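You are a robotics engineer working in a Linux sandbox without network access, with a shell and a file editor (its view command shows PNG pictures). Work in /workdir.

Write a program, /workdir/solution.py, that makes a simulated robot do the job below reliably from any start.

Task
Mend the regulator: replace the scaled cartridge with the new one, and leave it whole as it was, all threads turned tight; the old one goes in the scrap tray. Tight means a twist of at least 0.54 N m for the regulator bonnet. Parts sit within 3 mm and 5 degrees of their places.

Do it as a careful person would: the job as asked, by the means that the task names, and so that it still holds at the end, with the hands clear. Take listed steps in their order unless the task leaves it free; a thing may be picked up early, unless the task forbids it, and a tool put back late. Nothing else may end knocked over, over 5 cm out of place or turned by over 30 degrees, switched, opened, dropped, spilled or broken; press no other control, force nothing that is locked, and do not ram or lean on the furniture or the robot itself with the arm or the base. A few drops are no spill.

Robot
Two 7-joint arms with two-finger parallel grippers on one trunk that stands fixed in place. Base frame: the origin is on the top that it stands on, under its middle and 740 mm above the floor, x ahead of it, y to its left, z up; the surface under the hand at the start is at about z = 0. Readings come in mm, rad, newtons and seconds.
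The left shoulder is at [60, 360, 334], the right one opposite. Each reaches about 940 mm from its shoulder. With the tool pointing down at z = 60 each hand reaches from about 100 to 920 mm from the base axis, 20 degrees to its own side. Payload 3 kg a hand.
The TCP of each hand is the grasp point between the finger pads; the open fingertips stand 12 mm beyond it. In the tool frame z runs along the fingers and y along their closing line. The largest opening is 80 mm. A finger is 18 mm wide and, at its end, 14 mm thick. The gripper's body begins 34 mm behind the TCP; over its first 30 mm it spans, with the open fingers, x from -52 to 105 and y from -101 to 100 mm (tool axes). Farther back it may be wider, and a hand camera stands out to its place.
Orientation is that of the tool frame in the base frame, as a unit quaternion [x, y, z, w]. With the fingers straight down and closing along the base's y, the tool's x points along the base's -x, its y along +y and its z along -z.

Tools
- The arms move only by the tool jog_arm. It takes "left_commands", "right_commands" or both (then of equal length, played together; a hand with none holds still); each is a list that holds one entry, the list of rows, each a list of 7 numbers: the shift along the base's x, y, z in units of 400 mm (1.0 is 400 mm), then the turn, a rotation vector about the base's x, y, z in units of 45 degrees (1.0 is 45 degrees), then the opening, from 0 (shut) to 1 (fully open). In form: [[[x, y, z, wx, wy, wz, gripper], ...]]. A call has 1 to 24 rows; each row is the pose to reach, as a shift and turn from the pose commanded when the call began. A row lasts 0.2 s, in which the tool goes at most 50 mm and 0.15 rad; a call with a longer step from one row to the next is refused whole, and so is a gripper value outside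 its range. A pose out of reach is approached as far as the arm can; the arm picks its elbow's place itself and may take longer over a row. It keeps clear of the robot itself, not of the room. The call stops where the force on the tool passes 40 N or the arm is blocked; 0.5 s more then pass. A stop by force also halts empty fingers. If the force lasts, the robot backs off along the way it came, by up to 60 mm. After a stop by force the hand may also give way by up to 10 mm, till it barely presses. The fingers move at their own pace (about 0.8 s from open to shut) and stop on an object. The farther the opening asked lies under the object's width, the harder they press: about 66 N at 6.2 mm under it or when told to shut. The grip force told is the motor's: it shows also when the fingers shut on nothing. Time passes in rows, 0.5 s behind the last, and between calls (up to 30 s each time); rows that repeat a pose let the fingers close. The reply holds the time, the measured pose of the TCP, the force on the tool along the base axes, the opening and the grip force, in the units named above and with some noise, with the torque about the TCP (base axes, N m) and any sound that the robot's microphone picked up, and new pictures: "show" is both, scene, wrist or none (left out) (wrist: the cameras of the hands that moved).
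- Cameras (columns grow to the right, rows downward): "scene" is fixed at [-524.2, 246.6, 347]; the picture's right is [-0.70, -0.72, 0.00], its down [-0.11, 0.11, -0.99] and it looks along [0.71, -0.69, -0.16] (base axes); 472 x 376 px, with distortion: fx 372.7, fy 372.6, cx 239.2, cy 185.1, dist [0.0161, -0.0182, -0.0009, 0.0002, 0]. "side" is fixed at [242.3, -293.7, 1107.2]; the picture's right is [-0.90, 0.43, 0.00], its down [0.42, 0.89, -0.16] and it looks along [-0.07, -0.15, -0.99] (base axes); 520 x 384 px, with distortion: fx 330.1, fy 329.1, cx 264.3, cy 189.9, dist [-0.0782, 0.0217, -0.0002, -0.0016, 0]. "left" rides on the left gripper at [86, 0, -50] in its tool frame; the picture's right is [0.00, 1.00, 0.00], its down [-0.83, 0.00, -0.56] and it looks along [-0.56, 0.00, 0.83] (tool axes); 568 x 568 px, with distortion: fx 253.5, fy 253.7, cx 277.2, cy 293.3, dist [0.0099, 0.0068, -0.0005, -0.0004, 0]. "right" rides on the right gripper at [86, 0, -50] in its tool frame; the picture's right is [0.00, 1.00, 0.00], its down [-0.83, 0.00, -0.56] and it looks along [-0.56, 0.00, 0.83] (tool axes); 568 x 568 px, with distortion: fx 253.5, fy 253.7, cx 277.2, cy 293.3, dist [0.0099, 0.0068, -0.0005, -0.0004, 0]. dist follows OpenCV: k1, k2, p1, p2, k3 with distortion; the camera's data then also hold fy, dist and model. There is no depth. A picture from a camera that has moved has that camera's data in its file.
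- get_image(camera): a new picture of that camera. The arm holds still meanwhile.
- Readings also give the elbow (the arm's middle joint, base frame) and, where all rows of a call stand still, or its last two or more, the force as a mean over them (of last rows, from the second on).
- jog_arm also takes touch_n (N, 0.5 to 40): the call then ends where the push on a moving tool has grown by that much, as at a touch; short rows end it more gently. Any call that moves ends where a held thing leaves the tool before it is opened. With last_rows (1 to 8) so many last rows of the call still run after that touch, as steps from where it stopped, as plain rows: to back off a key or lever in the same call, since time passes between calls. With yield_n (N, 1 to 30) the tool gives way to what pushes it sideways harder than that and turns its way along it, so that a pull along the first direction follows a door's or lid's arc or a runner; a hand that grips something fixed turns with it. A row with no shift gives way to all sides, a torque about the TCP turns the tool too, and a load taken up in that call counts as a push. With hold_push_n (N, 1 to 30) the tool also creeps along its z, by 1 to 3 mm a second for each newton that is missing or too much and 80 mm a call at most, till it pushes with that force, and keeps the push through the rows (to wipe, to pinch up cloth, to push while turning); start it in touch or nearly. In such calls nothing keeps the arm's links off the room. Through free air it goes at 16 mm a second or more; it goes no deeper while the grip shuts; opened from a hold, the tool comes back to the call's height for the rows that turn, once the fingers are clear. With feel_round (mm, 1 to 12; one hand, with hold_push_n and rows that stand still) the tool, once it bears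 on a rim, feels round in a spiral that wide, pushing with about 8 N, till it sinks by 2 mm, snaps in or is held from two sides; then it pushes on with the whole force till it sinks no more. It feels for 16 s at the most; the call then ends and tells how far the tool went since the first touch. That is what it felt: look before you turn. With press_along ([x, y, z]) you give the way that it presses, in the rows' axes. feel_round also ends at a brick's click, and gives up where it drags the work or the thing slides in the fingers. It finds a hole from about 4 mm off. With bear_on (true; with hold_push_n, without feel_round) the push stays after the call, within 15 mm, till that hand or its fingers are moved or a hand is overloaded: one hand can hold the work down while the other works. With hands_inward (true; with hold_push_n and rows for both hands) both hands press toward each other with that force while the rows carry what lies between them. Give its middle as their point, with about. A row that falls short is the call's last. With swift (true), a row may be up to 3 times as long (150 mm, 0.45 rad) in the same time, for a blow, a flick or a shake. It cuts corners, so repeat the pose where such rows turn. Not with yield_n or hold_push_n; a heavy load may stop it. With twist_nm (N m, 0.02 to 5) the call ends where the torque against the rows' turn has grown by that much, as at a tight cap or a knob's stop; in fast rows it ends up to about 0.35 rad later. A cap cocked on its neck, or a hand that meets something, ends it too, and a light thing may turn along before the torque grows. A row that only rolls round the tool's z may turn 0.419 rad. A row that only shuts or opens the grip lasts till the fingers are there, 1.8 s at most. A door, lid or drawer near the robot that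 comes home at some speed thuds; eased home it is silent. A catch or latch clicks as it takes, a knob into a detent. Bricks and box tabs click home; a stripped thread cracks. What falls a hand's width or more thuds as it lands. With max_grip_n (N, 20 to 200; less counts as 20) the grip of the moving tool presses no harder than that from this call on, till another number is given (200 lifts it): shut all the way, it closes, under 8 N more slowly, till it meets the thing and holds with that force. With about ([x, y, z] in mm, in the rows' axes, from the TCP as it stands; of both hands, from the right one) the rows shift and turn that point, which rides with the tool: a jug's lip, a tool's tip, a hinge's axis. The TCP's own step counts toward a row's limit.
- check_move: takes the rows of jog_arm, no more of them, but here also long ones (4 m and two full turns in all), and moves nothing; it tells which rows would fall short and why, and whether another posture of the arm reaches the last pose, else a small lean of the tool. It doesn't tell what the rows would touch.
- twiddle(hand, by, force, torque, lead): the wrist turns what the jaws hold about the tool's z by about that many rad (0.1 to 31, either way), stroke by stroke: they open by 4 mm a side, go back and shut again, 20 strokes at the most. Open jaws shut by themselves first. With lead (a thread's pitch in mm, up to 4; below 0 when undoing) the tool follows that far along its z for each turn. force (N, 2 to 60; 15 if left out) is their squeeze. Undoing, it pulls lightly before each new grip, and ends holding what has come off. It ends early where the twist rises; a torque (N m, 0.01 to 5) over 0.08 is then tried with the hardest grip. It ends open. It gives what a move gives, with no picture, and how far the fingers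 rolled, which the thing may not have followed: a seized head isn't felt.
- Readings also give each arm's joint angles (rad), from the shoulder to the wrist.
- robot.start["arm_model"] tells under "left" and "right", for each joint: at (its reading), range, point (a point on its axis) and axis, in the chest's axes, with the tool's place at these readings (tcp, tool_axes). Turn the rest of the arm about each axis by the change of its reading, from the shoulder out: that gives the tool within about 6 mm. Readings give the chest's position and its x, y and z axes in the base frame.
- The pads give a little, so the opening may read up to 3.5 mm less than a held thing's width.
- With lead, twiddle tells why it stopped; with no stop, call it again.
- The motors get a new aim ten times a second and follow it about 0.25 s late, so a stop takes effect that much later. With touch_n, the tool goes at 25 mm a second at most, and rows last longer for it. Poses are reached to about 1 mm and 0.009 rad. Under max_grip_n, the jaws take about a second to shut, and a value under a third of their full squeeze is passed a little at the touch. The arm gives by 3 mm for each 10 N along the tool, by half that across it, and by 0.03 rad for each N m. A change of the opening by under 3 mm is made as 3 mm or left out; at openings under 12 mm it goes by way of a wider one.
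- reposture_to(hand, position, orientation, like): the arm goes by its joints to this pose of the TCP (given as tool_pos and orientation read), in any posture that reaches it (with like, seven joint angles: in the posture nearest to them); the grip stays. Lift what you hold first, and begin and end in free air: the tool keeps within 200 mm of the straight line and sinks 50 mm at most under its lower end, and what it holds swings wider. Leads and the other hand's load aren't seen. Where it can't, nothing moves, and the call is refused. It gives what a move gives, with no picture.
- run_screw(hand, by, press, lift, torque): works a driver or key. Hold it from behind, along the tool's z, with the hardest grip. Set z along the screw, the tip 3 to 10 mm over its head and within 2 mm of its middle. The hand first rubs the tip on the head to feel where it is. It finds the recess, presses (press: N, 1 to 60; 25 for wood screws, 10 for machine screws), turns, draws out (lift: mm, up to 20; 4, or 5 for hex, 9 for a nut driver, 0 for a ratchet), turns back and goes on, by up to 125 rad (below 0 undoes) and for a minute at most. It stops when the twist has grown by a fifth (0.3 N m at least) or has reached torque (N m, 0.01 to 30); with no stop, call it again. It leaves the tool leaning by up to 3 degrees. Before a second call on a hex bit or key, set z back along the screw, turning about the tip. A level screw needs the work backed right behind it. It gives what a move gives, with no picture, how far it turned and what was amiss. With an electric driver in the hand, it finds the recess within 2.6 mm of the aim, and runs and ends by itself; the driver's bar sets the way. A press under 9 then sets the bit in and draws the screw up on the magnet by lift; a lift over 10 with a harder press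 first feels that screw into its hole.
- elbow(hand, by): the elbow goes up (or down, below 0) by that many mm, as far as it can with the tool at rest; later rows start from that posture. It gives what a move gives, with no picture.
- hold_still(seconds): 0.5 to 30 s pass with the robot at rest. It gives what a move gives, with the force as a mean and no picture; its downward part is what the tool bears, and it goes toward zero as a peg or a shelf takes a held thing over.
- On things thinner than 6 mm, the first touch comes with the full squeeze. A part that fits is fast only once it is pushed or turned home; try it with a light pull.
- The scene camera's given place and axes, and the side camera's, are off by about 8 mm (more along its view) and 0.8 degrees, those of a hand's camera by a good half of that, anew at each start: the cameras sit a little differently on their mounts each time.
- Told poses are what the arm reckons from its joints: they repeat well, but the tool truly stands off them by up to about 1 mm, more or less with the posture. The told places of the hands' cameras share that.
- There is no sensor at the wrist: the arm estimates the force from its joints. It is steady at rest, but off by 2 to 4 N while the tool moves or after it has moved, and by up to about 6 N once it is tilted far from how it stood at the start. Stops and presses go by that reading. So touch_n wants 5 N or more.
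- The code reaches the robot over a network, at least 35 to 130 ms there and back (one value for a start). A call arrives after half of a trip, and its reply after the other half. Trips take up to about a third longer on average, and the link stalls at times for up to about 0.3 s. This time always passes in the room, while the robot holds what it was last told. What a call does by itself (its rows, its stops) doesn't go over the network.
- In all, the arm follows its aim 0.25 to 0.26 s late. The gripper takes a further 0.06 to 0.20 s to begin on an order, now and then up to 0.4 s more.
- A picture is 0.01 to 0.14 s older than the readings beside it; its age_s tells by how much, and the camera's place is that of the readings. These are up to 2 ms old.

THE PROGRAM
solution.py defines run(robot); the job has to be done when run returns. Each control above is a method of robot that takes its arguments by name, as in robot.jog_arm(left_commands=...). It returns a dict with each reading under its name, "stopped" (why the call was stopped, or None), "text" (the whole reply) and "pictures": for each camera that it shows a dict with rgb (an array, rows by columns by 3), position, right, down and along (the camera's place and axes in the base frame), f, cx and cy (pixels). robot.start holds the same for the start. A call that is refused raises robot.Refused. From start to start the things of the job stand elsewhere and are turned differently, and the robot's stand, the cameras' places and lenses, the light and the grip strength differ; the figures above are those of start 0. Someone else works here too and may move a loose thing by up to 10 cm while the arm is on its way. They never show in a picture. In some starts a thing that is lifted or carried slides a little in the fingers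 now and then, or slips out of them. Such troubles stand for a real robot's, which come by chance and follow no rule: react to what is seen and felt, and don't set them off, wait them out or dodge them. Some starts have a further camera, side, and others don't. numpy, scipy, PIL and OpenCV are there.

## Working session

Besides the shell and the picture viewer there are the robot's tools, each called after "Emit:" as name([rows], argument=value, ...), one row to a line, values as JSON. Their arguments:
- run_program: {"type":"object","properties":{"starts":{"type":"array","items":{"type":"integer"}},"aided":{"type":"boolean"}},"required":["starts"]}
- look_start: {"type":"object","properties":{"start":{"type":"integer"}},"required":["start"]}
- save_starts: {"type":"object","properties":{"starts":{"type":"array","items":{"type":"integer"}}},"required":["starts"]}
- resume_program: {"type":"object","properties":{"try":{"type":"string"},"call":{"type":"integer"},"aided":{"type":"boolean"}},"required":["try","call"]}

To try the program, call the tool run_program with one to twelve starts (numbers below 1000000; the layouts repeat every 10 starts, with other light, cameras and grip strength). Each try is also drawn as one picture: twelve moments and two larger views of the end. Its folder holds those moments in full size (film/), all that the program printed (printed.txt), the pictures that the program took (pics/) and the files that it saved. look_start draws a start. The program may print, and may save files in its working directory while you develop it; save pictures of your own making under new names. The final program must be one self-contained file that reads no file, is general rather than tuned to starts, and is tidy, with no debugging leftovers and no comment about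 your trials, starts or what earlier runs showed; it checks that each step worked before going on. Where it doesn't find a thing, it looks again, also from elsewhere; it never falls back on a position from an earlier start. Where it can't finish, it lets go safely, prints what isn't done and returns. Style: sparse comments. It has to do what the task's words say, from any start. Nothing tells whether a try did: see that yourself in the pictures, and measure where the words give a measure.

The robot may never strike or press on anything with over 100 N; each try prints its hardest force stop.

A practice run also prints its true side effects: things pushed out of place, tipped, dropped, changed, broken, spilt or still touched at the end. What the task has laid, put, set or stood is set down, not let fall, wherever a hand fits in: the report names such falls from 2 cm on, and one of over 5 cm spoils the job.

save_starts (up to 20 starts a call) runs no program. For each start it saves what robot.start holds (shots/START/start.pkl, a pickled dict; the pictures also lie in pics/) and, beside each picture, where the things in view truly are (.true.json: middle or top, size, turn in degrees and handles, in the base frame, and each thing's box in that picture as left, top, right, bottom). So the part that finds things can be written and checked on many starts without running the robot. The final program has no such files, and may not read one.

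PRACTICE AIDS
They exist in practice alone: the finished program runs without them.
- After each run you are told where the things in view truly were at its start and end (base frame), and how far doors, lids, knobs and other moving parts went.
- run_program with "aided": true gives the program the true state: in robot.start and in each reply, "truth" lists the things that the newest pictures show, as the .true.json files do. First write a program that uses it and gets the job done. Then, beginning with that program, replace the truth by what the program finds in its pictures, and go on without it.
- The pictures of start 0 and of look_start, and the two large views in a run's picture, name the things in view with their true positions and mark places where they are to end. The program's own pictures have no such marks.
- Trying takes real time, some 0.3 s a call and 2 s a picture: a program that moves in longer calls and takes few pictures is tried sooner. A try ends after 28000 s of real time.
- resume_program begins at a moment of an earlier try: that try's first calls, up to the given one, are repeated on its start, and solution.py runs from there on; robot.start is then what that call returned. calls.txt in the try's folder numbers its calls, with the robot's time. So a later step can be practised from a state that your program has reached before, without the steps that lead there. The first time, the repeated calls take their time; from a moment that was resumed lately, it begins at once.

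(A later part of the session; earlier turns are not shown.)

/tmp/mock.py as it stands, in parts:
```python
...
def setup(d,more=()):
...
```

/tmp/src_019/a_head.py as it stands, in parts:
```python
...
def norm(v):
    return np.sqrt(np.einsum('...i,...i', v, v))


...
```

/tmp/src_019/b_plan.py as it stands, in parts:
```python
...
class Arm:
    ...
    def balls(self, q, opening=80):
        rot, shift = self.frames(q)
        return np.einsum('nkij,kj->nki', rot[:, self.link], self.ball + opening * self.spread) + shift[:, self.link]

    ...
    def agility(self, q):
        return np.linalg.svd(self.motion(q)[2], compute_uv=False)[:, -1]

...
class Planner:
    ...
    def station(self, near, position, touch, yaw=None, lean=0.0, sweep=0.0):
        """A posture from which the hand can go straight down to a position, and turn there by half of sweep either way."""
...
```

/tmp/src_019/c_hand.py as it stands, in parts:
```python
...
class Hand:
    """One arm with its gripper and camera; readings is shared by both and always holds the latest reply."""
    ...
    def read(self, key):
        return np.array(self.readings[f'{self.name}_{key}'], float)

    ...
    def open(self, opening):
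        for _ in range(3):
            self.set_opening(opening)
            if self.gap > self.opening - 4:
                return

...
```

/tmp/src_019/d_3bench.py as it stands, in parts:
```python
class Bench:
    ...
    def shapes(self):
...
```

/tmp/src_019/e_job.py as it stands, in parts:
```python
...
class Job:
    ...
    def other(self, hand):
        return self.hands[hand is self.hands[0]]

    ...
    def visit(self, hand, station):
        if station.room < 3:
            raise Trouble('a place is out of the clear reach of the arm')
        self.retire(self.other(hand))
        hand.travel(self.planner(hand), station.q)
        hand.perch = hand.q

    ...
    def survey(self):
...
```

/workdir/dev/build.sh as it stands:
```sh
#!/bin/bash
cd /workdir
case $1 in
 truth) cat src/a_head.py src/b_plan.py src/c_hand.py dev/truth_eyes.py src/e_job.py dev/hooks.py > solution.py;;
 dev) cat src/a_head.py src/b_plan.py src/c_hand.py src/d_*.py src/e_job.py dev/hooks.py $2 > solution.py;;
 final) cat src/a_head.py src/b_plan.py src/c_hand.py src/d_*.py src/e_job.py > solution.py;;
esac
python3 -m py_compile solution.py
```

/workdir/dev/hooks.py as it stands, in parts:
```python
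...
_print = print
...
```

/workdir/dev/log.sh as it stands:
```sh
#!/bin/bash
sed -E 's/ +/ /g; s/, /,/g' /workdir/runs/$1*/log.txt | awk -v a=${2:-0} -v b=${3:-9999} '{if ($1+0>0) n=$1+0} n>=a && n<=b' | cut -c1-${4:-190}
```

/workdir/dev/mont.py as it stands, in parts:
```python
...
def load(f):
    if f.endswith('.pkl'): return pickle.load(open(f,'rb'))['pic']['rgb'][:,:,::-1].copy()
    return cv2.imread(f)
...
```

Emit:
run_program(starts=[126,127,128,129,130,131,132,133,134,135], aided=true)

```text
start 126: the program ran to its end; ended at 1157 s after 469 calls; force stops 0; side effects: none; picture: runs/020_start126/film.png
truly, at the start (base frame, mm): new cartridge middle [293.0, 193.0, 28.0], turned 113.0 degrees; regulator bonnet middle [201.0, 150.0, 106.0], turned -90.0 degrees; scrap tray top [64.0, -172.0, 4.0], turned -81.0 degrees; leaflet middle [518.0, 69.0, 133.0], turned -91.0 degrees; diaphragm box middle [561.0, 650.0, 30.0], turned -86.0 degrees
truly, at the end (base frame, mm): new cartridge middle [201.0, 151.0, 66.0], turned -93.0 degrees; regulator bonnet middle [201.0, 150.0, 106.0], turned 27.0 degrees; scaled cartridge middle [54.0, -174.0, 32.0], turned 60.0 degrees; scrap tray top [64.0, -172.0, 4.0], turned -81.0 degrees
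315 TROUBLE the new cartridge cannot be taken all the way
388 INJECT bonnet [295.8  59.1 140. ]
390 MOVED regulator bonnet [333.0, 8.0, 52.0] [351. -13.  41.] 0
391 TROUBLE the bonnet slipped out of the fingers
401 FIND bonnet [353. -12.  41.] 1.6 true [351.0, -13.0, 41.0] 0 n 401 rel [ 151. -163.   41.]
END t1157 calls 469 cpu 207

start 127: the program ran to its end; ended at 1155 s after 505 calls; force stops 0; side effects: none; picture: runs/020_start127/film.png
truly, at the start (base frame, mm): new cartridge middle [246.0, -85.0, 28.0], turned -39.0 degrees; regulator bonnet middle [99.0, -50.0, 106.0], turned 90.0 degrees; scrap tray top [346.0, 278.0, 4.0], turned 72.0 degrees; scrap tray middle [346.0, 278.0, 13.0], turned 72.0 degrees
truly, at the end (base frame, mm): new cartridge middle [99.0, -50.0, 66.0], turned 169.0 degrees; regulator bonnet middle [99.0, -50.0, 106.0], turned 145.0 degrees; scaled cartridge middle [341.0, 253.0, 32.0], turned -106.0 degrees; scrap tray top [346.0, 278.0, 4.0], turned 72.0 degrees
290 FIND spring [157. -73.  17.] 0.0 true [161.0, -74.0, 15.0] 81 n 290 rel [-62.  25.  15.]
295 TROUBLE the spring is not where it was
359 FIND spring [160. -74.  12.] 0.0 true [161.0, -74.0, 15.0] 81 n 359 rel [-62.  25.  15.]
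383 TROUBLE the spring cannot be taken all the way
387 TROUBLE the spring has been moved
END t1155 calls 502 cpu 192

start 128: the program ran to its end; ended at 2699 s after 1086 calls; force stops 0; side effects: none; picture: runs/020_start128/film.png
truly, at the start (base frame, mm): new cartridge middle [270.0, -399.0, 28.0], turned -41.0 degrees; regulator bonnet middle [251.0, -200.0, 106.0], turned -90.0 degrees; scrap tray top [68.0, -679.0, 4.0], turned -69.0 degrees; leaflet middle [460.0, -60.0, 133.0], turned -69.0 degrees; bonnet spanner middle [302.0, -494.0, 22.0], turned 8.0 degrees; tool rest middle [302.0, -494.0, 10.0], turned 8.0 degrees
truly, at the end (base frame, mm): new cartridge middle [251.0, -200.0, 66.0], turned 148.0 degrees; regulator bonnet middle [251.0, -200.0, 106.0], turned -86.0 degrees; scaled cartridge middle [86.0, -673.0, 22.0], turned 107.0 degrees; scrap tray top [68.0, -679.0, 4.0], turned -69.0 degrees
968 k>visit>travel>_hs>_maybe ['heard: thud']
969 MOVED regulator bonnet [148.0, 71.0, 35.0] [137.  93.  22.] 103
970 TROUBLE the bonnet slipped out of the fingers
982 FIND bonnet [138.  92.  21.] -0.2 true [137.0, 93.0, 22.0] 103 n 982 rel [-113.  293.   22.]
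1007 TROUBLE the bonnet cannot be taken all the way
END t2699 calls 1086 cpu 826

start 129: the program ran to its end; ended at 1120 s after 440 calls; force stops 0; side effects: none; picture: runs/020_start129/film.png
truly, at the start (base frame, mm): new cartridge middle [266.0, -399.0, 28.0], turned -122.0 degrees; regulator bonnet middle [251.0, -200.0, 106.0], turned -90.0 degrees; scrap tray top [-7.0, -605.0, 4.0], turned -108.0 degrees; leaflet middle [502.0, -213.0, 133.0], turned -97.0 degrees; bonnet spanner middle [225.0, -613.0, 22.0], turned 22.0 degrees; tool rest middle [225.0, -613.0, 10.0], turned 22.0 degrees
truly, at the end (base frame, mm): new cartridge middle [251.0, -200.0, 66.0], turned -158.0 degrees; regulator spring middle [252.0, -199.0, 99.0], turned -68.0 degrees; regulator bonnet middle [251.0, -200.0, 106.0], turned -158.0 degrees; scaled cartridge middle [-7.0, -601.0, 22.0], turned -178.0 degrees; scrap tray top [-7.0, -605.0, 4.0], turned -108.0 degrees; bonnet spanner middle [225.0, -613.0, 22.0], turned 22.0 degrees; tool rest middle [225.0, -613.0, 10.0], turned 22.0 degrees
260 TROUBLE the new cartridge cannot be taken all the way
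351 INJECT bonnet [271.4  56.4 214.9]
352 t>visit>travel>_hs>_maybe ['heard: thud']
354 TROUBLE the bonnet slipped out of the fingers
365 FIND bonnet [332.  21.  21.] -0.2 true [332.0, 19.0, 22.0] 103 n 365 rel [ 82. 218.  22.]
END t1120 calls 440 cpu 171

start 130: the program ran to its end; ended at 1526 s after 597 calls; force stops 0; side effects: none; picture: runs/020_start130/film.png
truly, at the start (base frame, mm): new cartridge middle [287.0, -401.0, 28.0], turned -56.0 degrees; regulator bonnet middle [251.0, -200.0, 106.0], turned -90.0 degrees; scrap tray top [32.0, -604.0, 4.0], turned -87.0 degrees; leaflet middle [517.0, -283.0, 133.0], turned -71.0 degrees; bonnet spanner middle [238.0, -567.0, 22.0], turned -3.0 degrees; tool rest middle [238.0, -567.0, 10.0], turned -3.0 degrees
truly, at the end (base frame, mm): new cartridge middle [251.0, -200.0, 66.0], turned -154.0 degrees; regulator spring middle [251.0, -200.0, 99.0], turned 38.0 degrees; regulator bonnet middle [251.0, -200.0, 106.0], turned -159.0 degrees; scaled cartridge middle [19.0, -613.0, 22.0], turned -123.0 degrees; scrap tray top [32.0, -604.0, 4.0], turned -87.0 degrees; bonnet spanner middle [238.0, -567.0, 22.0], turned -3.0 degrees
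483 k>visit>travel>_hs>_maybe ['heard: thud']
484 MOVED regulator bonnet [402.0, -298.0, 23.0] [ 358. -357.   22.] 103
485 TROUBLE the bonnet slipped out of the fingers
494 FIND bonnet [ 358. -357.   21.] -0.2 true [358.0, -357.0, 22.0] 103 n 494 rel [ 108. -157.   22.]
514 TROUBLE the bonnet cannot be taken all the way
END t1526 calls 596 cpu 388

start 131: the program ran to its end; ended at 4016 s after 1652 calls; force stops 0; side effects: none; picture: runs/020_start131/film.png
truly, at the start (base frame, mm): new cartridge middle [194.0, -94.0, 28.0], turned -177.0 degrees; regulator bonnet middle [301.0, -150.0, 106.0], turned -90.0 degrees; scrap tray top [115.0, -646.0, 4.0], turned -89.0 degrees; leaflet middle [561.0, -161.0, 133.0], turned -75.0 degrees; bonnet spanner middle [289.0, -385.0, 22.0], turned 15.0 degrees; tool rest middle [289.0, -385.0, 10.0], turned 15.0 degrees
truly, at the end (base frame, mm): new cartridge middle [301.0, -150.0, 66.0], turned 119.0 degrees; regulator spring middle [267.0, -120.0, 27.0], turned -89.0 degrees; regulator bonnet middle [432.0, 265.0, 41.0], turned 39.0 degrees; scaled cartridge middle [119.0, -650.0, 22.0], turned 169.0 degrees; scrap tray top [115.0, -646.0, 4.0], turned -89.0 degrees; bonnet spanner middle [342.0, -424.0, 4.0], turned -1.0 degrees; tool rest middle [300.0, -375.0, 10.0], turned 16.0 degrees; leaflet middle [561.0, -161.0, 133.0], turned -75.0 degrees; scrap tray middle [115.0, -646.0, 13.0], turned -89.0 degrees; inlet strainer middle [166.0, 750.0, 12.0], turned -90.0 degrees
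1514 TROUBLE the left hand was stopped on its way (stopped in row 2 (left hand): the force on the tool changed by as much as was asked; the commanded pose now lies on the
1523 TROUBLE the spring is not where it was
1643 FIND spring [ 330. -425.   12.] 0.0 true [267.0, -120.0, 27.0] 0 n 1643 rel [-34.  30.  27.]
1652 TROUBLE the spring is not where it was
PRINT Stopped, as the spring is not where it was. Not done: fit the spring; screw the bonnet on tight; move the hands clear.
END t4016 calls 1652 cpu 1277

start 132: the program ran to its end; ended at 1042 s after 447 calls; force stops 0; side effects: none; picture: runs/020_start132/film.png
truly, at the start (base frame, mm): new cartridge middle [148.0, -189.0, 28.0], turned -4.0 degrees; regulator bonnet middle [301.0, -200.0, 106.0], turned -90.0 degrees; scrap tray top [74.0, -704.0, 4.0], turned -114.0 degrees; leaflet middle [495.0, -120.0, 133.0], turned -80.0 degrees; bonnet spanner middle [221.0, -471.0, 22.0], turned 2.0 degrees; tool rest middle [220.0, -471.0, 10.0], turned 2.0 degrees
truly, at the end (base frame, mm): new cartridge middle [301.0, -200.0, 66.0], turned -12.0 degrees; regulator bonnet middle [301.0, -200.0, 106.0], turned -52.0 degrees; scaled cartridge middle [72.0, -701.0, 32.0], turned 110.0 degrees; scrap tray top [74.0, -704.0, 4.0], turned -114.0 degrees; inlet strainer middle [166.0, 700.0, 12.0], turned -90.0 degrees; stubby screwdriver middle [34.0, 734.0, 54.0], turned 80.0 degrees; volute casing middle [218.0, 837.0, 25.0], turned -70.0 degrees
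296 t>visit>travel>_hs>_maybe ['heard: thud']
298 TROUBLE the bonnet slipped out of the fingers
308 FIND bonnet [309. 110.  21.] -0.2 true [308.0, 110.0, 22.0] 103 n 308 rel [  6. 310.  22.]
329 TROUBLE the bonnet cannot be taken all the way
351 TROUBLE the bonnet cannot be taken all the way
END t1042 calls 447 cpu 136

start 133: the program ran to its end; ended at 367 s after 166 calls; force stops 0; side effects: prv bonnet on the floor; picture: runs/020_start133/film.png
truly, at the start (base frame, mm): new cartridge middle [165.0, 62.0, 28.0], turned -28.0 degrees; regulator bonnet middle [301.0, 50.0, 106.0], turned -90.0 degrees; scrap tray top [116.0, -109.0, 4.0], turned 89.0 degrees; leaflet middle [583.0, 70.0, 133.0], turned -90.0 degrees
truly, at the end (base frame, mm): new cartridge middle [165.0, 62.0, 28.0], turned -28.0 degrees; regulator spring middle [301.0, 50.0, 99.0], turned -90.0 degrees; regulator bonnet middle [220.0, -358.0, -718.0], turned -101.0 degrees; scaled cartridge middle [301.0, 50.0, 66.0], turned -90.0 degrees; scrap tray top [116.0, -109.0, 4.0], turned 89.0 degrees; leaflet middle [583.0, 70.0, 133.0], turned -90.0 degrees
117 TROUBLE the bonnet is not to be seen
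117 FIND bonnet None None true [220.0, -358.0, -718.0] 103 n 117 rel [ -81. -408. -718.]
166 TROUBLE the bonnet is not to be seen
166 FIND bonnet None None true [220.0, -358.0, -718.0] 103 n 166 rel [ -81. -408. -718.]
PRINT Stopped, as the bonnet is not to be seen. Not done: take the bonnet off; take the spring out; put the old cartridge in the scrap tray; fit the new cartridge; fit th
END t367 calls 166 cpu 77

start 134: the program ran to its end; ended at 1645 s after 606 calls; force stops 2, the hardest at 40 N; side effects: prv spring on the floor; picture: runs/020_start134/film.png
truly, at the start (base frame, mm): new cartridge middle [382.0, -282.0, 28.0], turned -160.0 degrees; regulator bonnet middle [301.0, -150.0, 106.0], turned -90.0 degrees; scrap tray top [169.0, -615.0, 4.0], turned -129.0 degrees; bonnet spanner middle [320.0, -425.0, 22.0], turned -20.0 degrees; tool rest middle [320.0, -425.0, 10.0], turned -20.0 degrees; leaflet middle [557.0, -92.0, 133.0], turned -82.0 degrees; scrap tray middle [169.0, -615.0, 13.0], turned -129.0 degrees
truly, at the end (base frame, mm): new cartridge middle [301.0, -150.0, 66.0], turned 104.0 degrees; regulator spring middle [-338.0, 568.0, -727.0], turned 27.0 degrees; regulator bonnet middle [557.0, 376.0, 22.0], turned -121.0 degrees; scaled cartridge middle [162.0, -590.0, 22.0], turned 71.0 degrees; scrap tray top [170.0, -615.0, 4.0], turned -129.0 degrees; diaphragm box middle [662.0, 350.0, 30.0], turned -87.0 degrees; bearing box middle [661.0, 630.0, 40.0], turned -96.0 degrees; scrap tray middle [170.0, -615.0, 13.0], turned -129.0 degrees
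587 FIND spring [637. 361.  12.] 0.0 true [-338.0, 568.0, -727.0] 90 n 466 rel [-634.  723. -727.]
591 TROUBLE the spring is not where it was
603 FIND spring [633. 373.  12.] 0.0 true [-338.0, 568.0, -727.0] 90 n 593 rel [-634.  723. -727.]
606 TROUBLE the spring is not where it was
PRINT Stopped, as the spring is not where it was. Not done: fit the spring; screw the bonnet on tight; move the hands clear.
END t1644 calls 606 cpu 628

start 135: the program ran to its end; ended at 1081 s after 420 calls; force stops 0; side effects: pressed on wall left with the arm or base; picture: runs/020_start135/film.png
truly, at the start (base frame, mm): new cartridge middle [358.0, -70.0, 28.0], turned 161.0 degrees; regulator bonnet middle [301.0, 150.0, 106.0], turned -90.0 degrees; scrap tray top [73.0, -172.0, 4.0], turned -96.0 degrees; bonnet spanner middle [465.0, -234.0, 22.0], turned -20.0 degrees; tool rest middle [465.0, -234.0, 10.0], turned -20.0 degrees; leaflet middle [506.0, 62.0, 133.0], turned -90.0 degrees
truly, at the end (base frame, mm): new cartridge middle [301.0, 151.0, 66.0], turned 114.0 degrees; regulator spring middle [302.0, 150.0, 99.0], turned 40.0 degrees; regulator bonnet middle [66.0, -59.0, 22.0], turned 62.0 degrees; scaled cartridge middle [80.0, -163.0, 32.0], turned -1.0 degrees; scrap tray top [73.0, -190.0, 4.0], turned -98.0 degrees; scrap tray middle [73.0, -190.0, 13.0], turned -98.0 degrees
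420 _jf>find>visit>travel>_hs stopped (right hand): the arm was blocked (upper arm on something outside); the commanded pose is now the measured one
420 _jf>find>visit>travel>_hs ['the right upper arm leant on something, up to 247 N', 'hardest press of base, trunk or arm so far: 235 N']
420 TROUBLE the right arm was stopped on its way (stopped (right hand): the arm was blocked (upper arm on something outside); the commanded pose is now the measured one)
420 FIND bonnet None None true [66.0, -59.0, 22.0] 103 n 420 rel [-235. -209.   22.]
PRINT Stopped, as the right arm was stopped on its way (stopped (right hand): the arm was blocked (upper arm on something outside); the commanded pose is now the measured
END t1081 calls 420 cpu 222
```

```bash
cd /workdir; for n in 135 131 128; do echo "=== $n"; grep '^!!' runs/020_start$n/log.txt | grep -v 'heard\|MOVED\|slipped out' | cut -c4-150 | head -60; done
```

```text
=== 135
65 t_off>unscrew>_jr>rise>go stopped in row 4 (right hand): the held thing left the tool; the commanded pose is now the measured one
90 t_off>unscrew>_jr>rise>go stopped in row 4 (right hand): the held thing left the tool; the commanded pose is now the measured one
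120 INJECT bonnet [300.9 149.4 214.5]
145 FIND bonnet [ 66. -59.  21.] -0.2 true [66.0, -59.0, 22.0] 103 n 145 rel [-235. -209.   22.]
153 INJECT spring [301.2 150.2 215.6]
180 FIND spring [144. 149.  12.] 0.0 true [144.0, 150.0, 13.0] 90 n 180 rel [-157.    0.   13.]
215 INJECT new cartridge [357.7 -70.6 215.2]
232 FIND new cartridge [331. -88.  18.] 0.2 true [331.0, -87.0, 18.0] 80 n 232 rel [  30. -237.   18.]
253 TROUBLE the new cartridge cannot be taken all the way
297 INJECT spring [144.6 150.5 215.5]
326 FIND spring [154. 128.  12.] 0.0 true [155.0, 128.0, 13.0] 90 n 326 rel [-146.  -22.   13.]
341 pring>fit>fetch>lift>pick stopped in row 2 (right hand): the held thing left the tool; the commanded pose is now the measured one
357 FIND spring [155. 120.  12.] 0.0 true [156.0, 121.0, 13.0] 90 n 357 rel [-145.  -29.   13.]
399 TROUBLE the bonnet is not where it was
406 _jf>find>visit>travel>_hs stopped (right hand): the arm was blocked (upper arm on something outside); the commanded pose is now the measured on
406 _jf>find>visit>travel>_hs ['the right upper arm leant on something, up to 22 N']
406 TROUBLE the right arm was stopped on its way (stopped (right hand): the arm was blocked (upper arm on something outside); the commanded pose is
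406 FIND bonnet None None true [66.0, -59.0, 22.0] 103 n 406 rel [-235. -209.   22.]
407 _jf>find>visit>travel>_hs stopped (right hand): the arm was blocked (upper arm on something outside); the commanded pose is now the measured on
407 _jf>find>visit>travel>_hs ['the right upper arm leant on something, up to 60 N', 'hardest press of base, trunk or arm so far: 37 N']
407 TROUBLE the right arm was stopped on its way (stopped (right hand): the arm was blocked (upper arm on something outside); the commanded pose is
407 FIND bonnet None None true [66.0, -59.0, 22.0] 103 n 407 rel [-235. -209.   22.]
408 _jf>find>visit>travel>_hs stopped (right hand): the arm was blocked (upper arm on something outside); the commanded pose is now the measured on
408 _jf>find>visit>travel>_hs ['the right upper arm leant on something, up to 70 N', 'hardest press of base, trunk or arm so far: 44 N']
408 TROUBLE the right arm was stopped on its way (stopped (right hand): the arm was blocked (upper arm on something outside); the commanded pose is
408 FIND bonnet None None true [66.0, -59.0, 22.0] 103 n 408 rel [-235. -209.   22.]
409 _jf>find>visit>travel>_hs stopped (right hand): the arm was blocked (upper arm on something outside); the commanded pose is now the measured on
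409 _jf>find>visit>travel>_hs ['the right upper arm leant on something, up to 33 N', 'hardest press of base, trunk or arm so far: 44 N']
409 TROUBLE the right arm was stopped on its way (stopped (right hand): the arm was blocked (upper arm on something outside); the commanded pose is
409 FIND bonnet None None true [66.0, -59.0, 22.0] 103 n 409 rel [-235. -209.   22.]
410 _jf>find>visit>travel>_hs stopped (right hand): the arm was blocked (upper arm on something outside); the commanded pose is now the measured on
410 _jf>find>visit>travel>_hs ['the right upper arm leant on something, up to 78 N', 'hardest press of base, trunk or arm so far: 52 N']
410 TROUBLE the right arm was stopped on its way (stopped (right hand): the arm was blocked (upper arm on something outside); the commanded pose is
410 FIND bonnet None None true [66.0, -59.0, 22.0] 103 n 410 rel [-235. -209.   22.]
411 _jf>find>visit>travel>_hs stopped (right hand): the arm was blocked (upper arm on something outside); the commanded pose is now the measured on
411 _jf>find>visit>travel>_hs ['the right upper arm leant on something, up to 33 N', 'hardest press of base, trunk or arm so far: 52 N']
411 TROUBLE the right arm was stopped on its way (stopped (right hand): the arm was blocked (upper arm on something outside); the commanded pose is
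411 FIND bonnet None None true [66.0, -59.0, 22.0] 103 n 411 rel [-235. -209.   22.]
412 _jf>find>visit>travel>_hs stopped (right hand): the arm was blocked (upper arm on something outside); the commanded pose is now the measured on
412 _jf>find>visit>travel>_hs ['the right upper arm leant on something, up to 81 N', 'hardest press of base, trunk or arm so far: 54 N']
412 TROUBLE the right arm was stopped on its way (stopped (right hand): the arm was blocked (upper arm on something outside); the commanded pose is
412 FIND bonnet None None true [66.0, -59.0, 22.0] 103 n 412 rel [-235. -209.   22.]
413 _jf>find>visit>travel>_hs stopped (right hand): the arm was blocked (upper arm on something outside); the commanded pose is now the measured on
413 _jf>find>visit>travel>_hs ['the right upper arm leant on something, up to 32 N', 'hardest press of base, trunk or arm so far: 54 N']
413 TROUBLE the right arm was stopped on its way (stopped (right hand): the arm was blocked (upper arm on something outside); the commanded pose is
413 FIND bonnet None None true [66.0, -59.0, 22.0] 103 n 413 rel [-235. -209.   22.]
414 _jf>find>visit>travel>_hs stopped (right hand): the arm was blocked (upper arm on something outside); the commanded pose is now the measured on
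414 _jf>find>visit>travel>_hs ['the right upper arm leant on something, up to 81 N', 'hardest press of base, trunk or arm so far: 54 N']
414 TROUBLE the right arm was stopped on its way (stopped (right hand): the arm was blocked (upper arm on something outside); the commanded pose is
414 FIND bonnet None None true [66.0, -59.0, 22.0] 103 n 414 rel [-235. -209.   22.]
415 _jf>find>visit>travel>_hs stopped (right hand): the arm was blocked (upper arm on something outside); the commanded pose is now the measured on
415 _jf>find>visit>travel>_hs ['the right upper arm leant on something, up to 38 N', 'hardest press of base, trunk or arm so far: 54 N']
415 TROUBLE the right arm was stopped on its way (stopped (right hand): the arm was blocked (upper arm on something outside); the commanded pose is
415 FIND bonnet None None true [66.0, -59.0, 22.0] 103 n 415 rel [-235. -209.   22.]
416 _jf>find>visit>travel>_hs stopped (right hand): the arm was blocked (upper arm on something outside); the commanded pose is now the measured on
416 _jf>find>visit>travel>_hs ['the right upper arm leant on something, up to 79 N', 'hardest press of base, trunk or arm so far: 54 N']
416 TROUBLE the right arm was stopped on its way (stopped (right hand): the arm was blocked (upper arm on something outside); the commanded pose is
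416 FIND bonnet None None true [66.0, -59.0, 22.0] 103 n 416 rel [-235. -209.   22.]
417 _jf>find>visit>travel>_hs stopped (right hand): the arm was blocked (upper arm on something outside); the commanded pose is now the measured on
417 _jf>find>visit>travel>_hs ['the right upper arm leant on something, up to 36 N', 'hardest press of base, trunk or arm so far: 54 N']
=== 131
80 INJECT spring [ 301.3 -150.   215.3]
188 FIND spring [ 267. -120.   26.] 1.6 true [267.0, -120.0, 27.0] 0 n 188 rel [-34.  30.  27.]
201 INJECT old cartridge [ 357.  -281.3  228.4]
215 FIND old cartridge [ 163. -541.   18.] 0.2 true [162.0, -540.0, 18.0] 80 n 215 rel [-141. -389.   18.]
230 TROUBLE the scrap tray is not where it was
248 TROUBLE the old cartridge has been moved
293 INJECT new cartridge [193.9 -94.2 140.6]
364 FIND new cartridge [ 203. -109.   18.] 0.2 true [203.0, -111.0, 18.0] 80 n 364 rel [-98.  40.  18.]
387 TROUBLE the new cartridge cannot be taken all the way
426 TROUBLE the left hand was stopped on its way (stopped in row 2 (left hand): the force on the tool changed by as much as was asked; the commande
433 TROUBLE the left hand was stopped on its way (stopped in row 1 (left hand): the force on the tool changed by as much as was asked; the commande
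446 TROUBLE the fingers met something over the spring
569 FIND spring [ 379. -370.   21.] 1.6 true [267.0, -120.0, 27.0] 0 n 569 rel [-34.  30.  27.]
576 TROUBLE the spring is not where it was
678 FIND spring [ 379. -370.   21.] 1.6 true [267.0, -120.0, 27.0] 0 n 678 rel [-34.  30.  27.]
682 TROUBLE the spring is not where it was
809 FIND spring [ 202. -415.   21.] 1.6 true [267.0, -120.0, 27.0] 0 n 809 rel [-34.  30.  27.]
822 INJECT spring [ 200.5 -417.2  214.8]
931 FIND spring [ 233. -451.   12.] 0.0 true [267.0, -120.0, 27.0] 0 n 931 rel [-34.  30.  27.]
944 TROUBLE the fingers did not find the spring
1025 FIND spring [ 242. -438.   12.] 0.0 true [267.0, -120.0, 27.0] 0 n 1025 rel [-34.  30.  27.]
1040 TROUBLE the fingers did not find the spring
1145 FIND spring [ 303. -424.   12.] 0.0 true [267.0, -120.0, 27.0] 0 n 1145 rel [-34.  30.  27.]
1151 TROUBLE the spring is not where it was
1258 FIND spring [ 293. -423.   12.] 0.0 true [267.0, -120.0, 27.0] 0 n 1258 rel [-34.  30.  27.]
1263 TROUBLE the spring is not where it was
1362 FIND spring [ 407. -428.   12.] 0.0 true [267.0, -120.0, 27.0] 0 n 1362 rel [-34.  30.  27.]
1369 TROUBLE the spring has been moved
1378 TROUBLE the spring has been moved
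1390 TROUBLE the spring is not where it was
1502 FIND spring [ 270. -118.   26.] 1.6 true [267.0, -120.0, 27.0] 0 n 1502 rel [-34.  30.  27.]
1514 TROUBLE the left hand was stopped on its way (stopped in row 2 (left hand): the force on the tool changed by as much as was asked; the command
1523 TROUBLE the spring is not where it was
1643 FIND spring [ 330. -425.   12.] 0.0 true [267.0, -120.0, 27.0] 0 n 1643 rel [-34.  30.  27.]
1652 TROUBLE the spring is not where it was
PRINT Stopped, as the spring is not where it was. Not done: fit the spring; screw the bonnet on tight; move the hands clear.
END t4016 calls 1652 cpu 1277
=== 128
64 INJECT bonnet [ 250.6 -200.3  215.6]
97 FIND bonnet [ 78. 238.  21.] -0.2 true [77.0, 237.0, 22.0] 103 n 97 rel [-173.  438.   22.]
107 INJECT spring [ 308.9 -279.1  226.9]
226 FIND spring [ 218. -417.   12.] 0.0 true [221.0, -415.0, 13.0] 90 n 226 rel [ -31. -215.   13.]
235 INJECT old cartridge [ 250.7 -200.4  215.3]
274 FIND old cartridge [ 371. -366.   18.] 0.2 true [372.0, -364.0, 18.0] 80 n 274 rel [ 120. -164.   18.]
280 TROUBLE the old cartridge is not where it was
302 FIND old cartridge [ 373. -366.   18.] 0.2 true [372.0, -364.0, 18.0] 80 n 302 rel [ 120. -164.   18.]
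324 TROUBLE the old cartridge did not come to rest
339 TROUBLE the old cartridge is not where it was
348 FIND old cartridge [ 460. -559.   18.] 0.2 true [461.0, -558.0, 18.0] 80 n 348 rel [ 208. -359.   18.]
355 TROUBLE the old cartridge is not where it was
406 FIND old cartridge [ 462. -559.   18.] 0.2 true [461.0, -558.0, 18.0] 80 n 406 rel [ 208. -359.   18.]
424 TROUBLE the scrap tray is not where it was
425 ver>park>visit>travel>_hs stopped (right hand): the held thing left the tool; the commanded pose is now the measured one
433 FIND old cartridge [ 237. -730.   18.] 0.2 true [238.0, -729.0, 18.0] 80 n 433 rel [ -15. -529.   18.]
462 TROUBLE the new cartridge is not where it was
532 FIND new cartridge [ 173. -412.   18.] 0.2 true [173.0, -419.0, 18.0] 80 n 532 rel [ -79. -219.   18.]
547 TROUBLE the fingers met something over the new cartridge
631 FIND new cartridge [ 166. -407.   18.] 0.2 true [168.0, -413.0, 18.0] 80 n 631 rel [ -84. -213.   18.]
638 >pick>approach>descend>go ["right hand out of reach, approached as far as the arm can: row 2 (row 2: the arm would meet the robot's body; short
639 >pick>approach>descend>go ["right hand out of reach, approached as far as the arm can: row 1 (row 1: the arm would meet the robot's body; short
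640 >pick>approach>descend>go ["right hand out of reach, approached as far as the arm can: row 1 (row 1: the arm would meet the robot's body; short
640 TROUBLE the right hand did not reach its aim
654 TROUBLE the new cartridge is not where it was
717 FIND new cartridge [ 167. -406.   18.] 0.2 true [168.0, -413.0, 18.0] 80 n 717 rel [ -84. -213.   18.]
730 t_new>fit>fetch>lift>pick ["right hand out of reach, approached as far as the arm can: row 1 (row 1: the arm would meet the robot's body; short
732 fetch>lift>pick>_jr>go ["right hand out of reach, approached as far as the arm can: row 1 (row 1: the arm would meet the robot's body; short by
733 INJECT new cartridge [ 166.3 -419.1  214.3]
746 FIND new cartridge [ 409. -259.   18.] 0.2 true [409.0, -259.0, 22.0] 107 n 746 rel [158. -60.  22.]
772 fit_new>fit>feel SLID new cartridge [-27.86   0.01   1.34] [-27.08  -0.37  -1.09] t 31
774 fit_new>fit>feel SLID new cartridge [-26.36  -0.19  -1.02] [-25.33  -0.32  -3.55] t 39
782 TROUBLE the left hand did not reach its aim
852 TROUBLE the spring is not where it was
860 FIND spring [ 126. -637.   12.] 0.0 true [128.0, -635.0, 12.0] 90 n 860 rel [-125. -435.   12.]
885 TROUBLE the spring cannot be taken all the way
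932 TROUBLE the bonnet has been moved
947 TROUBLE the bonnet has been moved
967 INJECT bonnet [197.8 217.7 230.1]
982 FIND bonnet [138.  92.  21.] -0.2 true [137.0, 93.0, 22.0] 103 n 982 rel [-113.  293.   22.]
1007 TROUBLE the bonnet cannot be taken all the way
END t2699 calls 1086 cpu 826
```

```bash
cd /workdir; dev/log.sh 020_start135 383 409 200 | grep -v 'find_part\|room -'; grep '# read' runs/020_start135/log.txt
```

```text
383 fit_spring>fit>release>open r t980 [300.4,149.8,111.9] y-169.6 F [-2.4,0.0,3.6] T 0.02 g 47.4 
384 fit_spring>fit>_jr>rise>go r t982 [299.9,149.7,215.4] y-169.6 F [0.0,-0.1,1.6] T 0.01 g 47.4 
 # station r [301.49 149.78 132. ] yaw 1.56 lean 0.00 sweep 0.0 room 78
385 fit_spring>check_home>probe r t984 [299.8,149.7,215.0] y-169.8 F [-0.1,-0.2,1.6] T 0.01 g 0.0 
386 spring>check_home>probe>visit>travel>_hs r t986 [333.2,89.3,187.0] y162.3 F [0.8,0.8,1.8] T 0.12 g 0.0 dev 0.03 
387 spring>check_home>probe>visit>travel>_hs r t987 [337.5,82.5,186.0] y131.3 F [1.0,0.5,2.3] T 0.01 g 0.0 dev 0.04 
388 spring>check_home>probe>visit>travel>_hs r t988 [366.6,110.7,231.0] y98.9 F [1.8,-1.0,0.1] T -0.03 g 0.0 dev 0.05 
389 spring>check_home>probe>visit>travel>_hs r t990 [301.7,149.9,215.1] y89.4 F [2.3,0.2,0.2] T 0.03 g 0.0 dev 0.04 
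390 fit_spring>check_home>probe>descend>go r t992 [301.5,149.9,173.9] y89.4 F [2.1,0.6,2.5] T 0.04 g 0.0 
391 fit_spring>check_home>probe>feel r t998 [301.8,149.8,148.3] y89.4 F [2.4,-1.0,3.9] T -0.11 g 0.0 
392 fit_spring>check_home>probe>feel r t1001 [302.1,150.4,132.7] y89.4 F [-0.2,-0.3,3.5] T -0.07 g 0.0 STOP
393 check_home>probe>_jr>rise>go r t1003 [301.7,149.9,214.9] y89.4 F [-0.3,-0.4,-1.1] T -0.13 g 0.0 
 # station r [101.68 -59.22 31.52] yaw 3.14 lean -0.60 sweep 0.0 room 22
394 fit>fetch>lift>pick>approach>open r t1006 cpu1.5 [301.7,149.9,214.6] y89.4 F [-0.3,-0.4,-1.2] T -0.12 g 69.5 
395 lift>pick>approach>visit>travel>_hs r t1008 [208.3,42.2,222.0] y135.1 F [1.0,1.9,0.5] T -0.07 g 69.5 dev 0.13 
396 lift>pick>approach>visit>travel>_hs r t1010 [101.5,-59.1,215.3] y180.0 F [4.0,-1.8,1.7] T -0.27 g 69.5 dev 0.01 
397 screw_on>fit>fetch>lift>pick>approach PIC p37 
 # trace [ 50.71 -60.26 3.19] 0.71
398 lift>pick>approach>descend>go r t1016 [101.0,-58.2,97.5] y-177.1 F [0.6,1.4,2.8] T 0.12 g 69.5 
399 screw_on>fit>fetch>lift>pick>approach PIC p38 
!! 399 TROUBLE the bonnet is not where it was
400 recover>_jr>rise>go r t1020 cpu1.4 [101.2,-58.2,214.5] y-177.1 F [0.4,0.3,-0.2] T -0.19 g 69.5 
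 # station r [ 50.71 -190.26 400. ] yaw 1.57 lean 0.00 sweep 0.0 room 30
401 _jf>find>visit>travel>_hs r t1024 cpu2.7 [31.9,-80.0,265.1] y173.0 F [5.7,0.5,-0.7] T -0.2 g 69.5 dev 0.02 
402 _jf>find>visit>travel>_hs r t1026 [-5.3,-117.8,309.0] y151.7 F [0.8,-0.3,-1.6] T -0.08 g 69.5 dev 0.04 
403 _jf>find>visit>travel>_hs r t1027 [-22.4,-148.0,371.0] y147.1 F [1.7,-0.5,0.4] T -0.13 g 69.5 dev 0.07 
404 _jf>find>visit>travel>_hs r t1029 [12.3,-183.6,391.1] y121.8 F [1.4,1.3,-0.8] T -0.12 g 69.5 dev 0.10 
405 _jf>find>visit>travel>_hs r t1030 [54.8,-189.7,394.5] y92.4 F [-0.2,0.3,-0.7] T -0.15 g 69.5 dev 0.34 
!! 406 _jf>find>visit>travel>_hs stopped (right hand): the arm was blocked (upper arm on something outside); the commanded pose is now the measured one
!! 406 _jf>find>visit>travel>_hs ['the right upper arm leant on something,up to 22 N']
406 _jf>find>visit>travel>_hs r t1032 [54.6,-189.5,394.4] y91.9 F [1.4,-0.4,-1.1] T -0.19 g 69.5 dev 0.25 STOP
!! 406 TROUBLE the right arm was stopped on its way (stopped (right hand): the arm was blocked (upper arm on something outside); the commanded pose is now the measured one)
!! 406 FIND bonnet None None true [66.0,-59.0,22.0] 103 n 406 rel [-235. -209. 22.]
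 # station r [ 50.71 -190.26 400. ] yaw 1.57 lean 0.00 sweep 0.0 room 30
!! 407 _jf>find>visit>travel>_hs stopped (right hand): the arm was blocked (upper arm on something outside); the commanded pose is now the measured one
!! 407 _jf>find>visit>travel>_hs ['the right upper arm leant on something,up to 60 N','hardest press of base,trunk or arm so far: 37 N']
407 _jf>find>visit>travel>_hs r t1036 cpu1.9 [51.5,-190.3,398.7] y91.1 F [0.7,-0.3,0.3] T -0.18 g 69.5 dev 0.23 STOP
!! 407 TROUBLE the right arm was stopped on its way (stopped (right hand): the arm was blocked (upper arm on something outside); the commanded pose is now the measured one)
!! 407 FIND bonnet None None true [66.0,-59.0,22.0] 103 n 407 rel [-235. -209. 22.]
 # station r [ 50.71 -190.26 400. ] yaw 1.57 lean 0.00 sweep 0.0 room 30
!! 408 _jf>find>visit>travel>_hs stopped (right hand): the arm was blocked (upper arm on something outside); the commanded pose is now the measured one
!! 408 _jf>find>visit>travel>_hs ['the right upper arm leant on something,up to 70 N','hardest press of base,trunk or arm so far: 44 N']
408 _jf>find>visit>travel>_hs r t1039 cpu1.9 [51.0,-190.4,399.3] y90.6 F [1.2,0.0,0.8] T -0.2 g 69.5 dev 0.28 STOP
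!! 408 TROUBLE the right arm was stopped on its way (stopped (right hand): the arm was blocked (upper arm on something outside); the commanded pose is now the measured one)
!! 408 FIND bonnet None None true [66.0,-59.0,22.0] 103 n 408 rel [-235. -209. 22.]
 # station r [ 50.71 -190.26 400. ] yaw 1.57 lean 0.00 sweep 0.0 room 30
!! 409 _jf>find>visit>travel>_hs stopped (right hand): the arm was blocked (upper arm on something outside); the commanded pose is now the measured one
!! 409 _jf>find>visit>travel>_hs ['the right upper arm leant on something,up to 33 N','hardest press of base,trunk or arm so far: 44 N']
409 _jf>find>visit>travel>_hs r t1042 cpu1.9 [50.7,-190.1,399.4] y90.6 F [1.4,-0.9,1.2] T -0.07 g 69.5 dev 0.21 STOP
!! 409 TROUBLE the right arm was stopped on its way (stopped (right hand): the arm was blocked (upper arm on something outside); the commanded pose is now the measured one)
!! 409 FIND bonnet None None true [66.0,-59.0,22.0] 103 n 409 rel [-235. -209. 22.]
 # station r [ 50.71 -190.26 400. ] yaw 1.57 lean 0.00 sweep 0.0 room 30
!! 410 _jf>find>visit>travel>_hs stopped (right hand): the arm was blocked (upper arm on something outside); the commanded pose is now the measured one
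!! 410 _jf>find>visit>travel>_hs ['the right upper arm leant on something,up to 78 N','hardest press of base,trunk or arm so far: 52 N']
   # read True [296. 148.   0.] [  72.   -172.      2.98] [505.94  62.33  -0.01]
```

View /workdir/runs/020_start135/film.png

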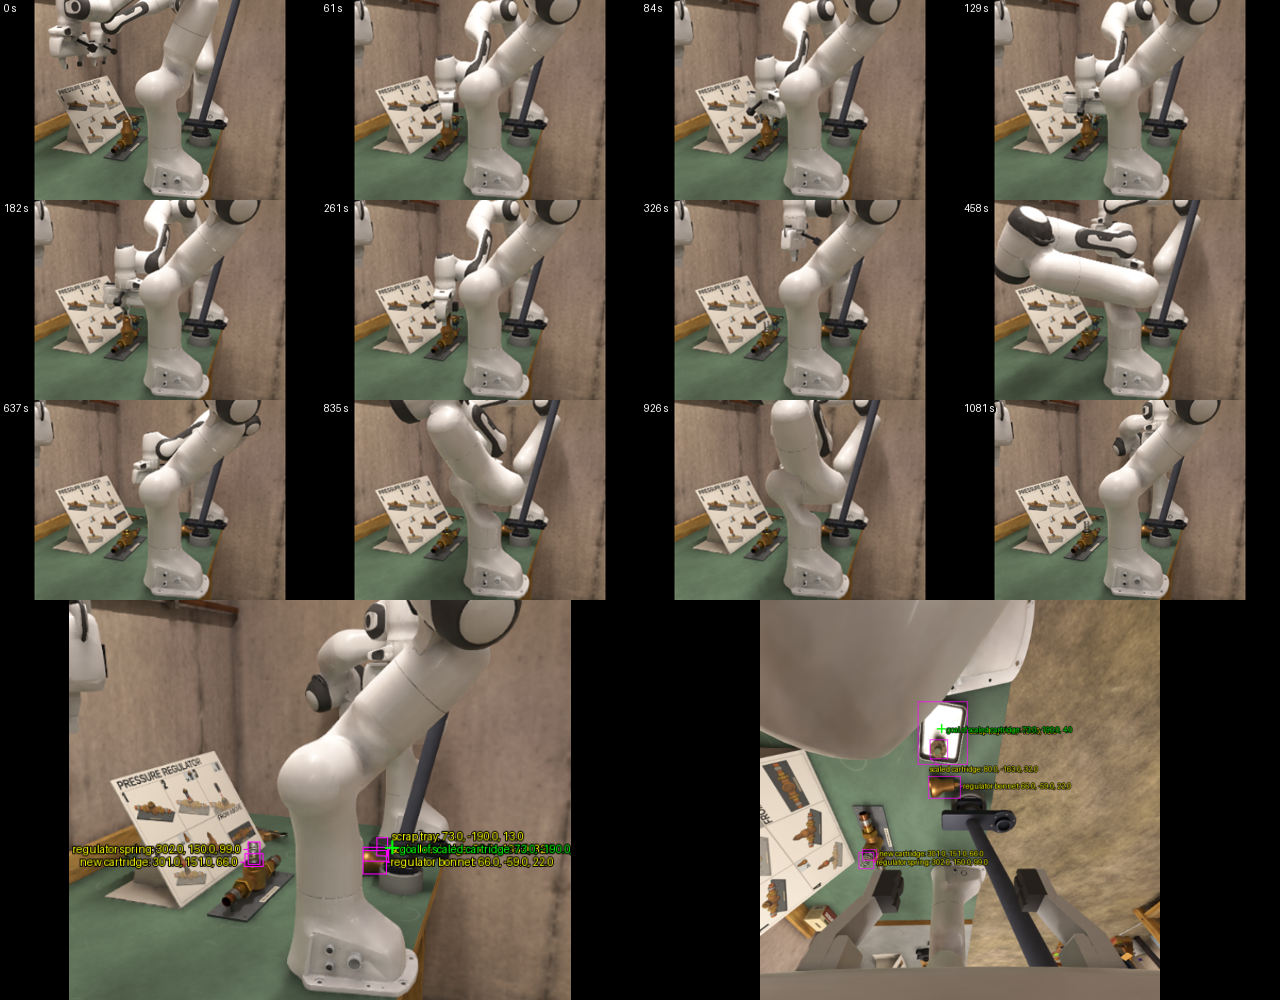

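```bash
cd /workdir; cat > /tmp/k2.py <<'EOF'
__name__='x'; exec(open('/tmp/mock.py').read())
job=setup('020_start135'); rec=pickle.load(open('/workdir/runs/020_start135/p38.pkl','rb')); h=job.hands[0]; h.readings.update(rec['read'])
_print(h.q, h.arm.low, h.arm.high)
for k in range(3):
    st=job.station(h,np.array([50.71,-190.26,400]),None,1.57)
    B=h.arm.balls(st.q)[0]; w=job.bench.shapes['walls'](B)-h.arm.radius
    _print(st.q,st.room,'wall',w.min().round(),B[w.argmin()],'agil',h.arm.agility(st.q))
    a,b=h.arm.pairs; own=norm(B[a]-B[b])-h.arm.radius[a]-h.arm.radius[b]; _print('own',own[~h.arm.load[b]].min())
EOF
python3 /tmp/k2.py 2>&1 | tail -8
grep -h ' dev 0\.[2-9]\| dev [1-9]' runs/01[6-9]*/log.txt runs/020*/log.txt | wc -l;  grep -h ' dev ' runs/01[6-9]*/log.txt runs/020*/log.txt | wc -l; grep -l 'leant on\|arm was blocked' runs/*/log.txt
```

```text
[ 1.39 -0.   -0.16  2.81  0.84  0.78 -2.7 ] [-2.86 -1.73 -2.86  0.1  -2.86 -0.58 -3.65] [2.86 1.73 2.86 3.04 2.86 3.12 2.08]
[ 2.67 -1.61 -0.45  2.76 -0.49  1.95  0.92] 30.145938378853042 wall 44.0 [ 337.71 -518.35  420.65] agil [0.57]
own 43.909686569879085
[ 2.66 -1.61 -0.45  2.76 -0.48  1.95  0.92] 30.543002431021478 wall 43.0 [ 336.9  -519.46  421.21] agil [0.57]
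own 43.995154344994944
[ 2.66 -1.61 -0.45  2.76 -0.48  1.95  0.92] 30.418239613114565 wall 42.0 [ 336.8  -519.58  421.27] agil [0.57]
own 44.004812100598656
66
13032
runs/020_start135/log.txt
```

```bash
cd /workdir; cat > dev/probe_dev.py <<'EOF'

DATA = []
_hstep = Hand.step
def _hs(hand, planner, q):
    before = hand.q
    try: return _hstep(hand, planner, q)
    finally: DATA.append((hand.name, before, q, hand.q, job_[0].other(hand).q)); _pk.dump(DATA, open('dev.pkl', 'wb'))
Hand.step = _hs
_ws = walls_shape
def walls_shape(pose):
    f = _ws(pose); return lambda p: f(p) - 90
job_ = []
def _run(robot):
    job = Job(robot); job_.append(job); job.survey(); rng = np.random.default_rng(int(job.bench.regulator[1]) + 1000)
    for k in range(70):
        hand = job.hands[k // 35]
        p = np.array([rng.uniform(-50, 450), hand.arm.shoulder[1] + rng.uniform(-350, 350), rng.uniform(300, 450)])
        st = job.station(hand, p, None, rng.uniform(-np.pi, np.pi), rng.choice([0, 0, 0.5, -0.5]))
        if st.room > 20:
            try: job.visit(hand, st)
            except Trouble as e: pass
EOF
dev/build.sh dev dev/probe_dev.py
```

```text
(no output)
```

Emit:
run_program(starts=[0,2], aided=true)

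```text
start 0: the program ran to its end; ended at 424 s after 190 calls; force stops 0; side effects: none; picture: runs/021_start0/film.png
truly, at the start (base frame, mm): new cartridge middle [287.0, -401.0, 28.0], turned -56.0 degrees; regulator bonnet middle [251.0, -200.0, 106.0], turned -90.0 degrees; scrap tray top [32.0, -604.0, 4.0], turned -87.0 degrees; bonnet spanner middle [238.0, -567.0, 22.0], turned -3.0 degrees; leaflet middle [517.0, -283.0, 133.0], turned -71.0 degrees; tool rest middle [238.0, -567.0, 10.0], turned -3.0 degrees
truly, at the end (base frame, mm): new cartridge middle [287.0, -401.0, 28.0], turned -56.0 degrees; regulator bonnet middle [251.0, -200.0, 106.0], turned -90.0 degrees; scrap tray top [32.0, -604.0, 4.0], turned -87.0 degrees; bonnet spanner middle [238.0, -567.0, 22.0], turned -3.0 degrees
END t424 calls 190 cpu 76

start 2: the program ran to its end; ended at 360 s after 168 calls; force stops 0; side effects: none; picture: runs/021_start2/film.png
truly, at the start (base frame, mm): new cartridge middle [148.0, -189.0, 28.0], turned -4.0 degrees; regulator bonnet middle [301.0, -200.0, 106.0], turned -90.0 degrees; scrap tray top [74.0, -704.0, 4.0], turned -114.0 degrees; leaflet middle [495.0, -120.0, 133.0], turned -80.0 degrees; bonnet spanner middle [221.0, -471.0, 22.0], turned 2.0 degrees
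truly, at the end (base frame, mm): new cartridge middle [148.0, -189.0, 28.0], turned -4.0 degrees; regulator bonnet middle [301.0, -200.0, 106.0], turned -90.0 degrees; scrap tray top [74.0, -704.0, 4.0], turned -114.0 degrees; driver holder middle [36.0, 730.0, 18.0], turned -90.0 degrees
END t360 calls 168 cpu 72
```

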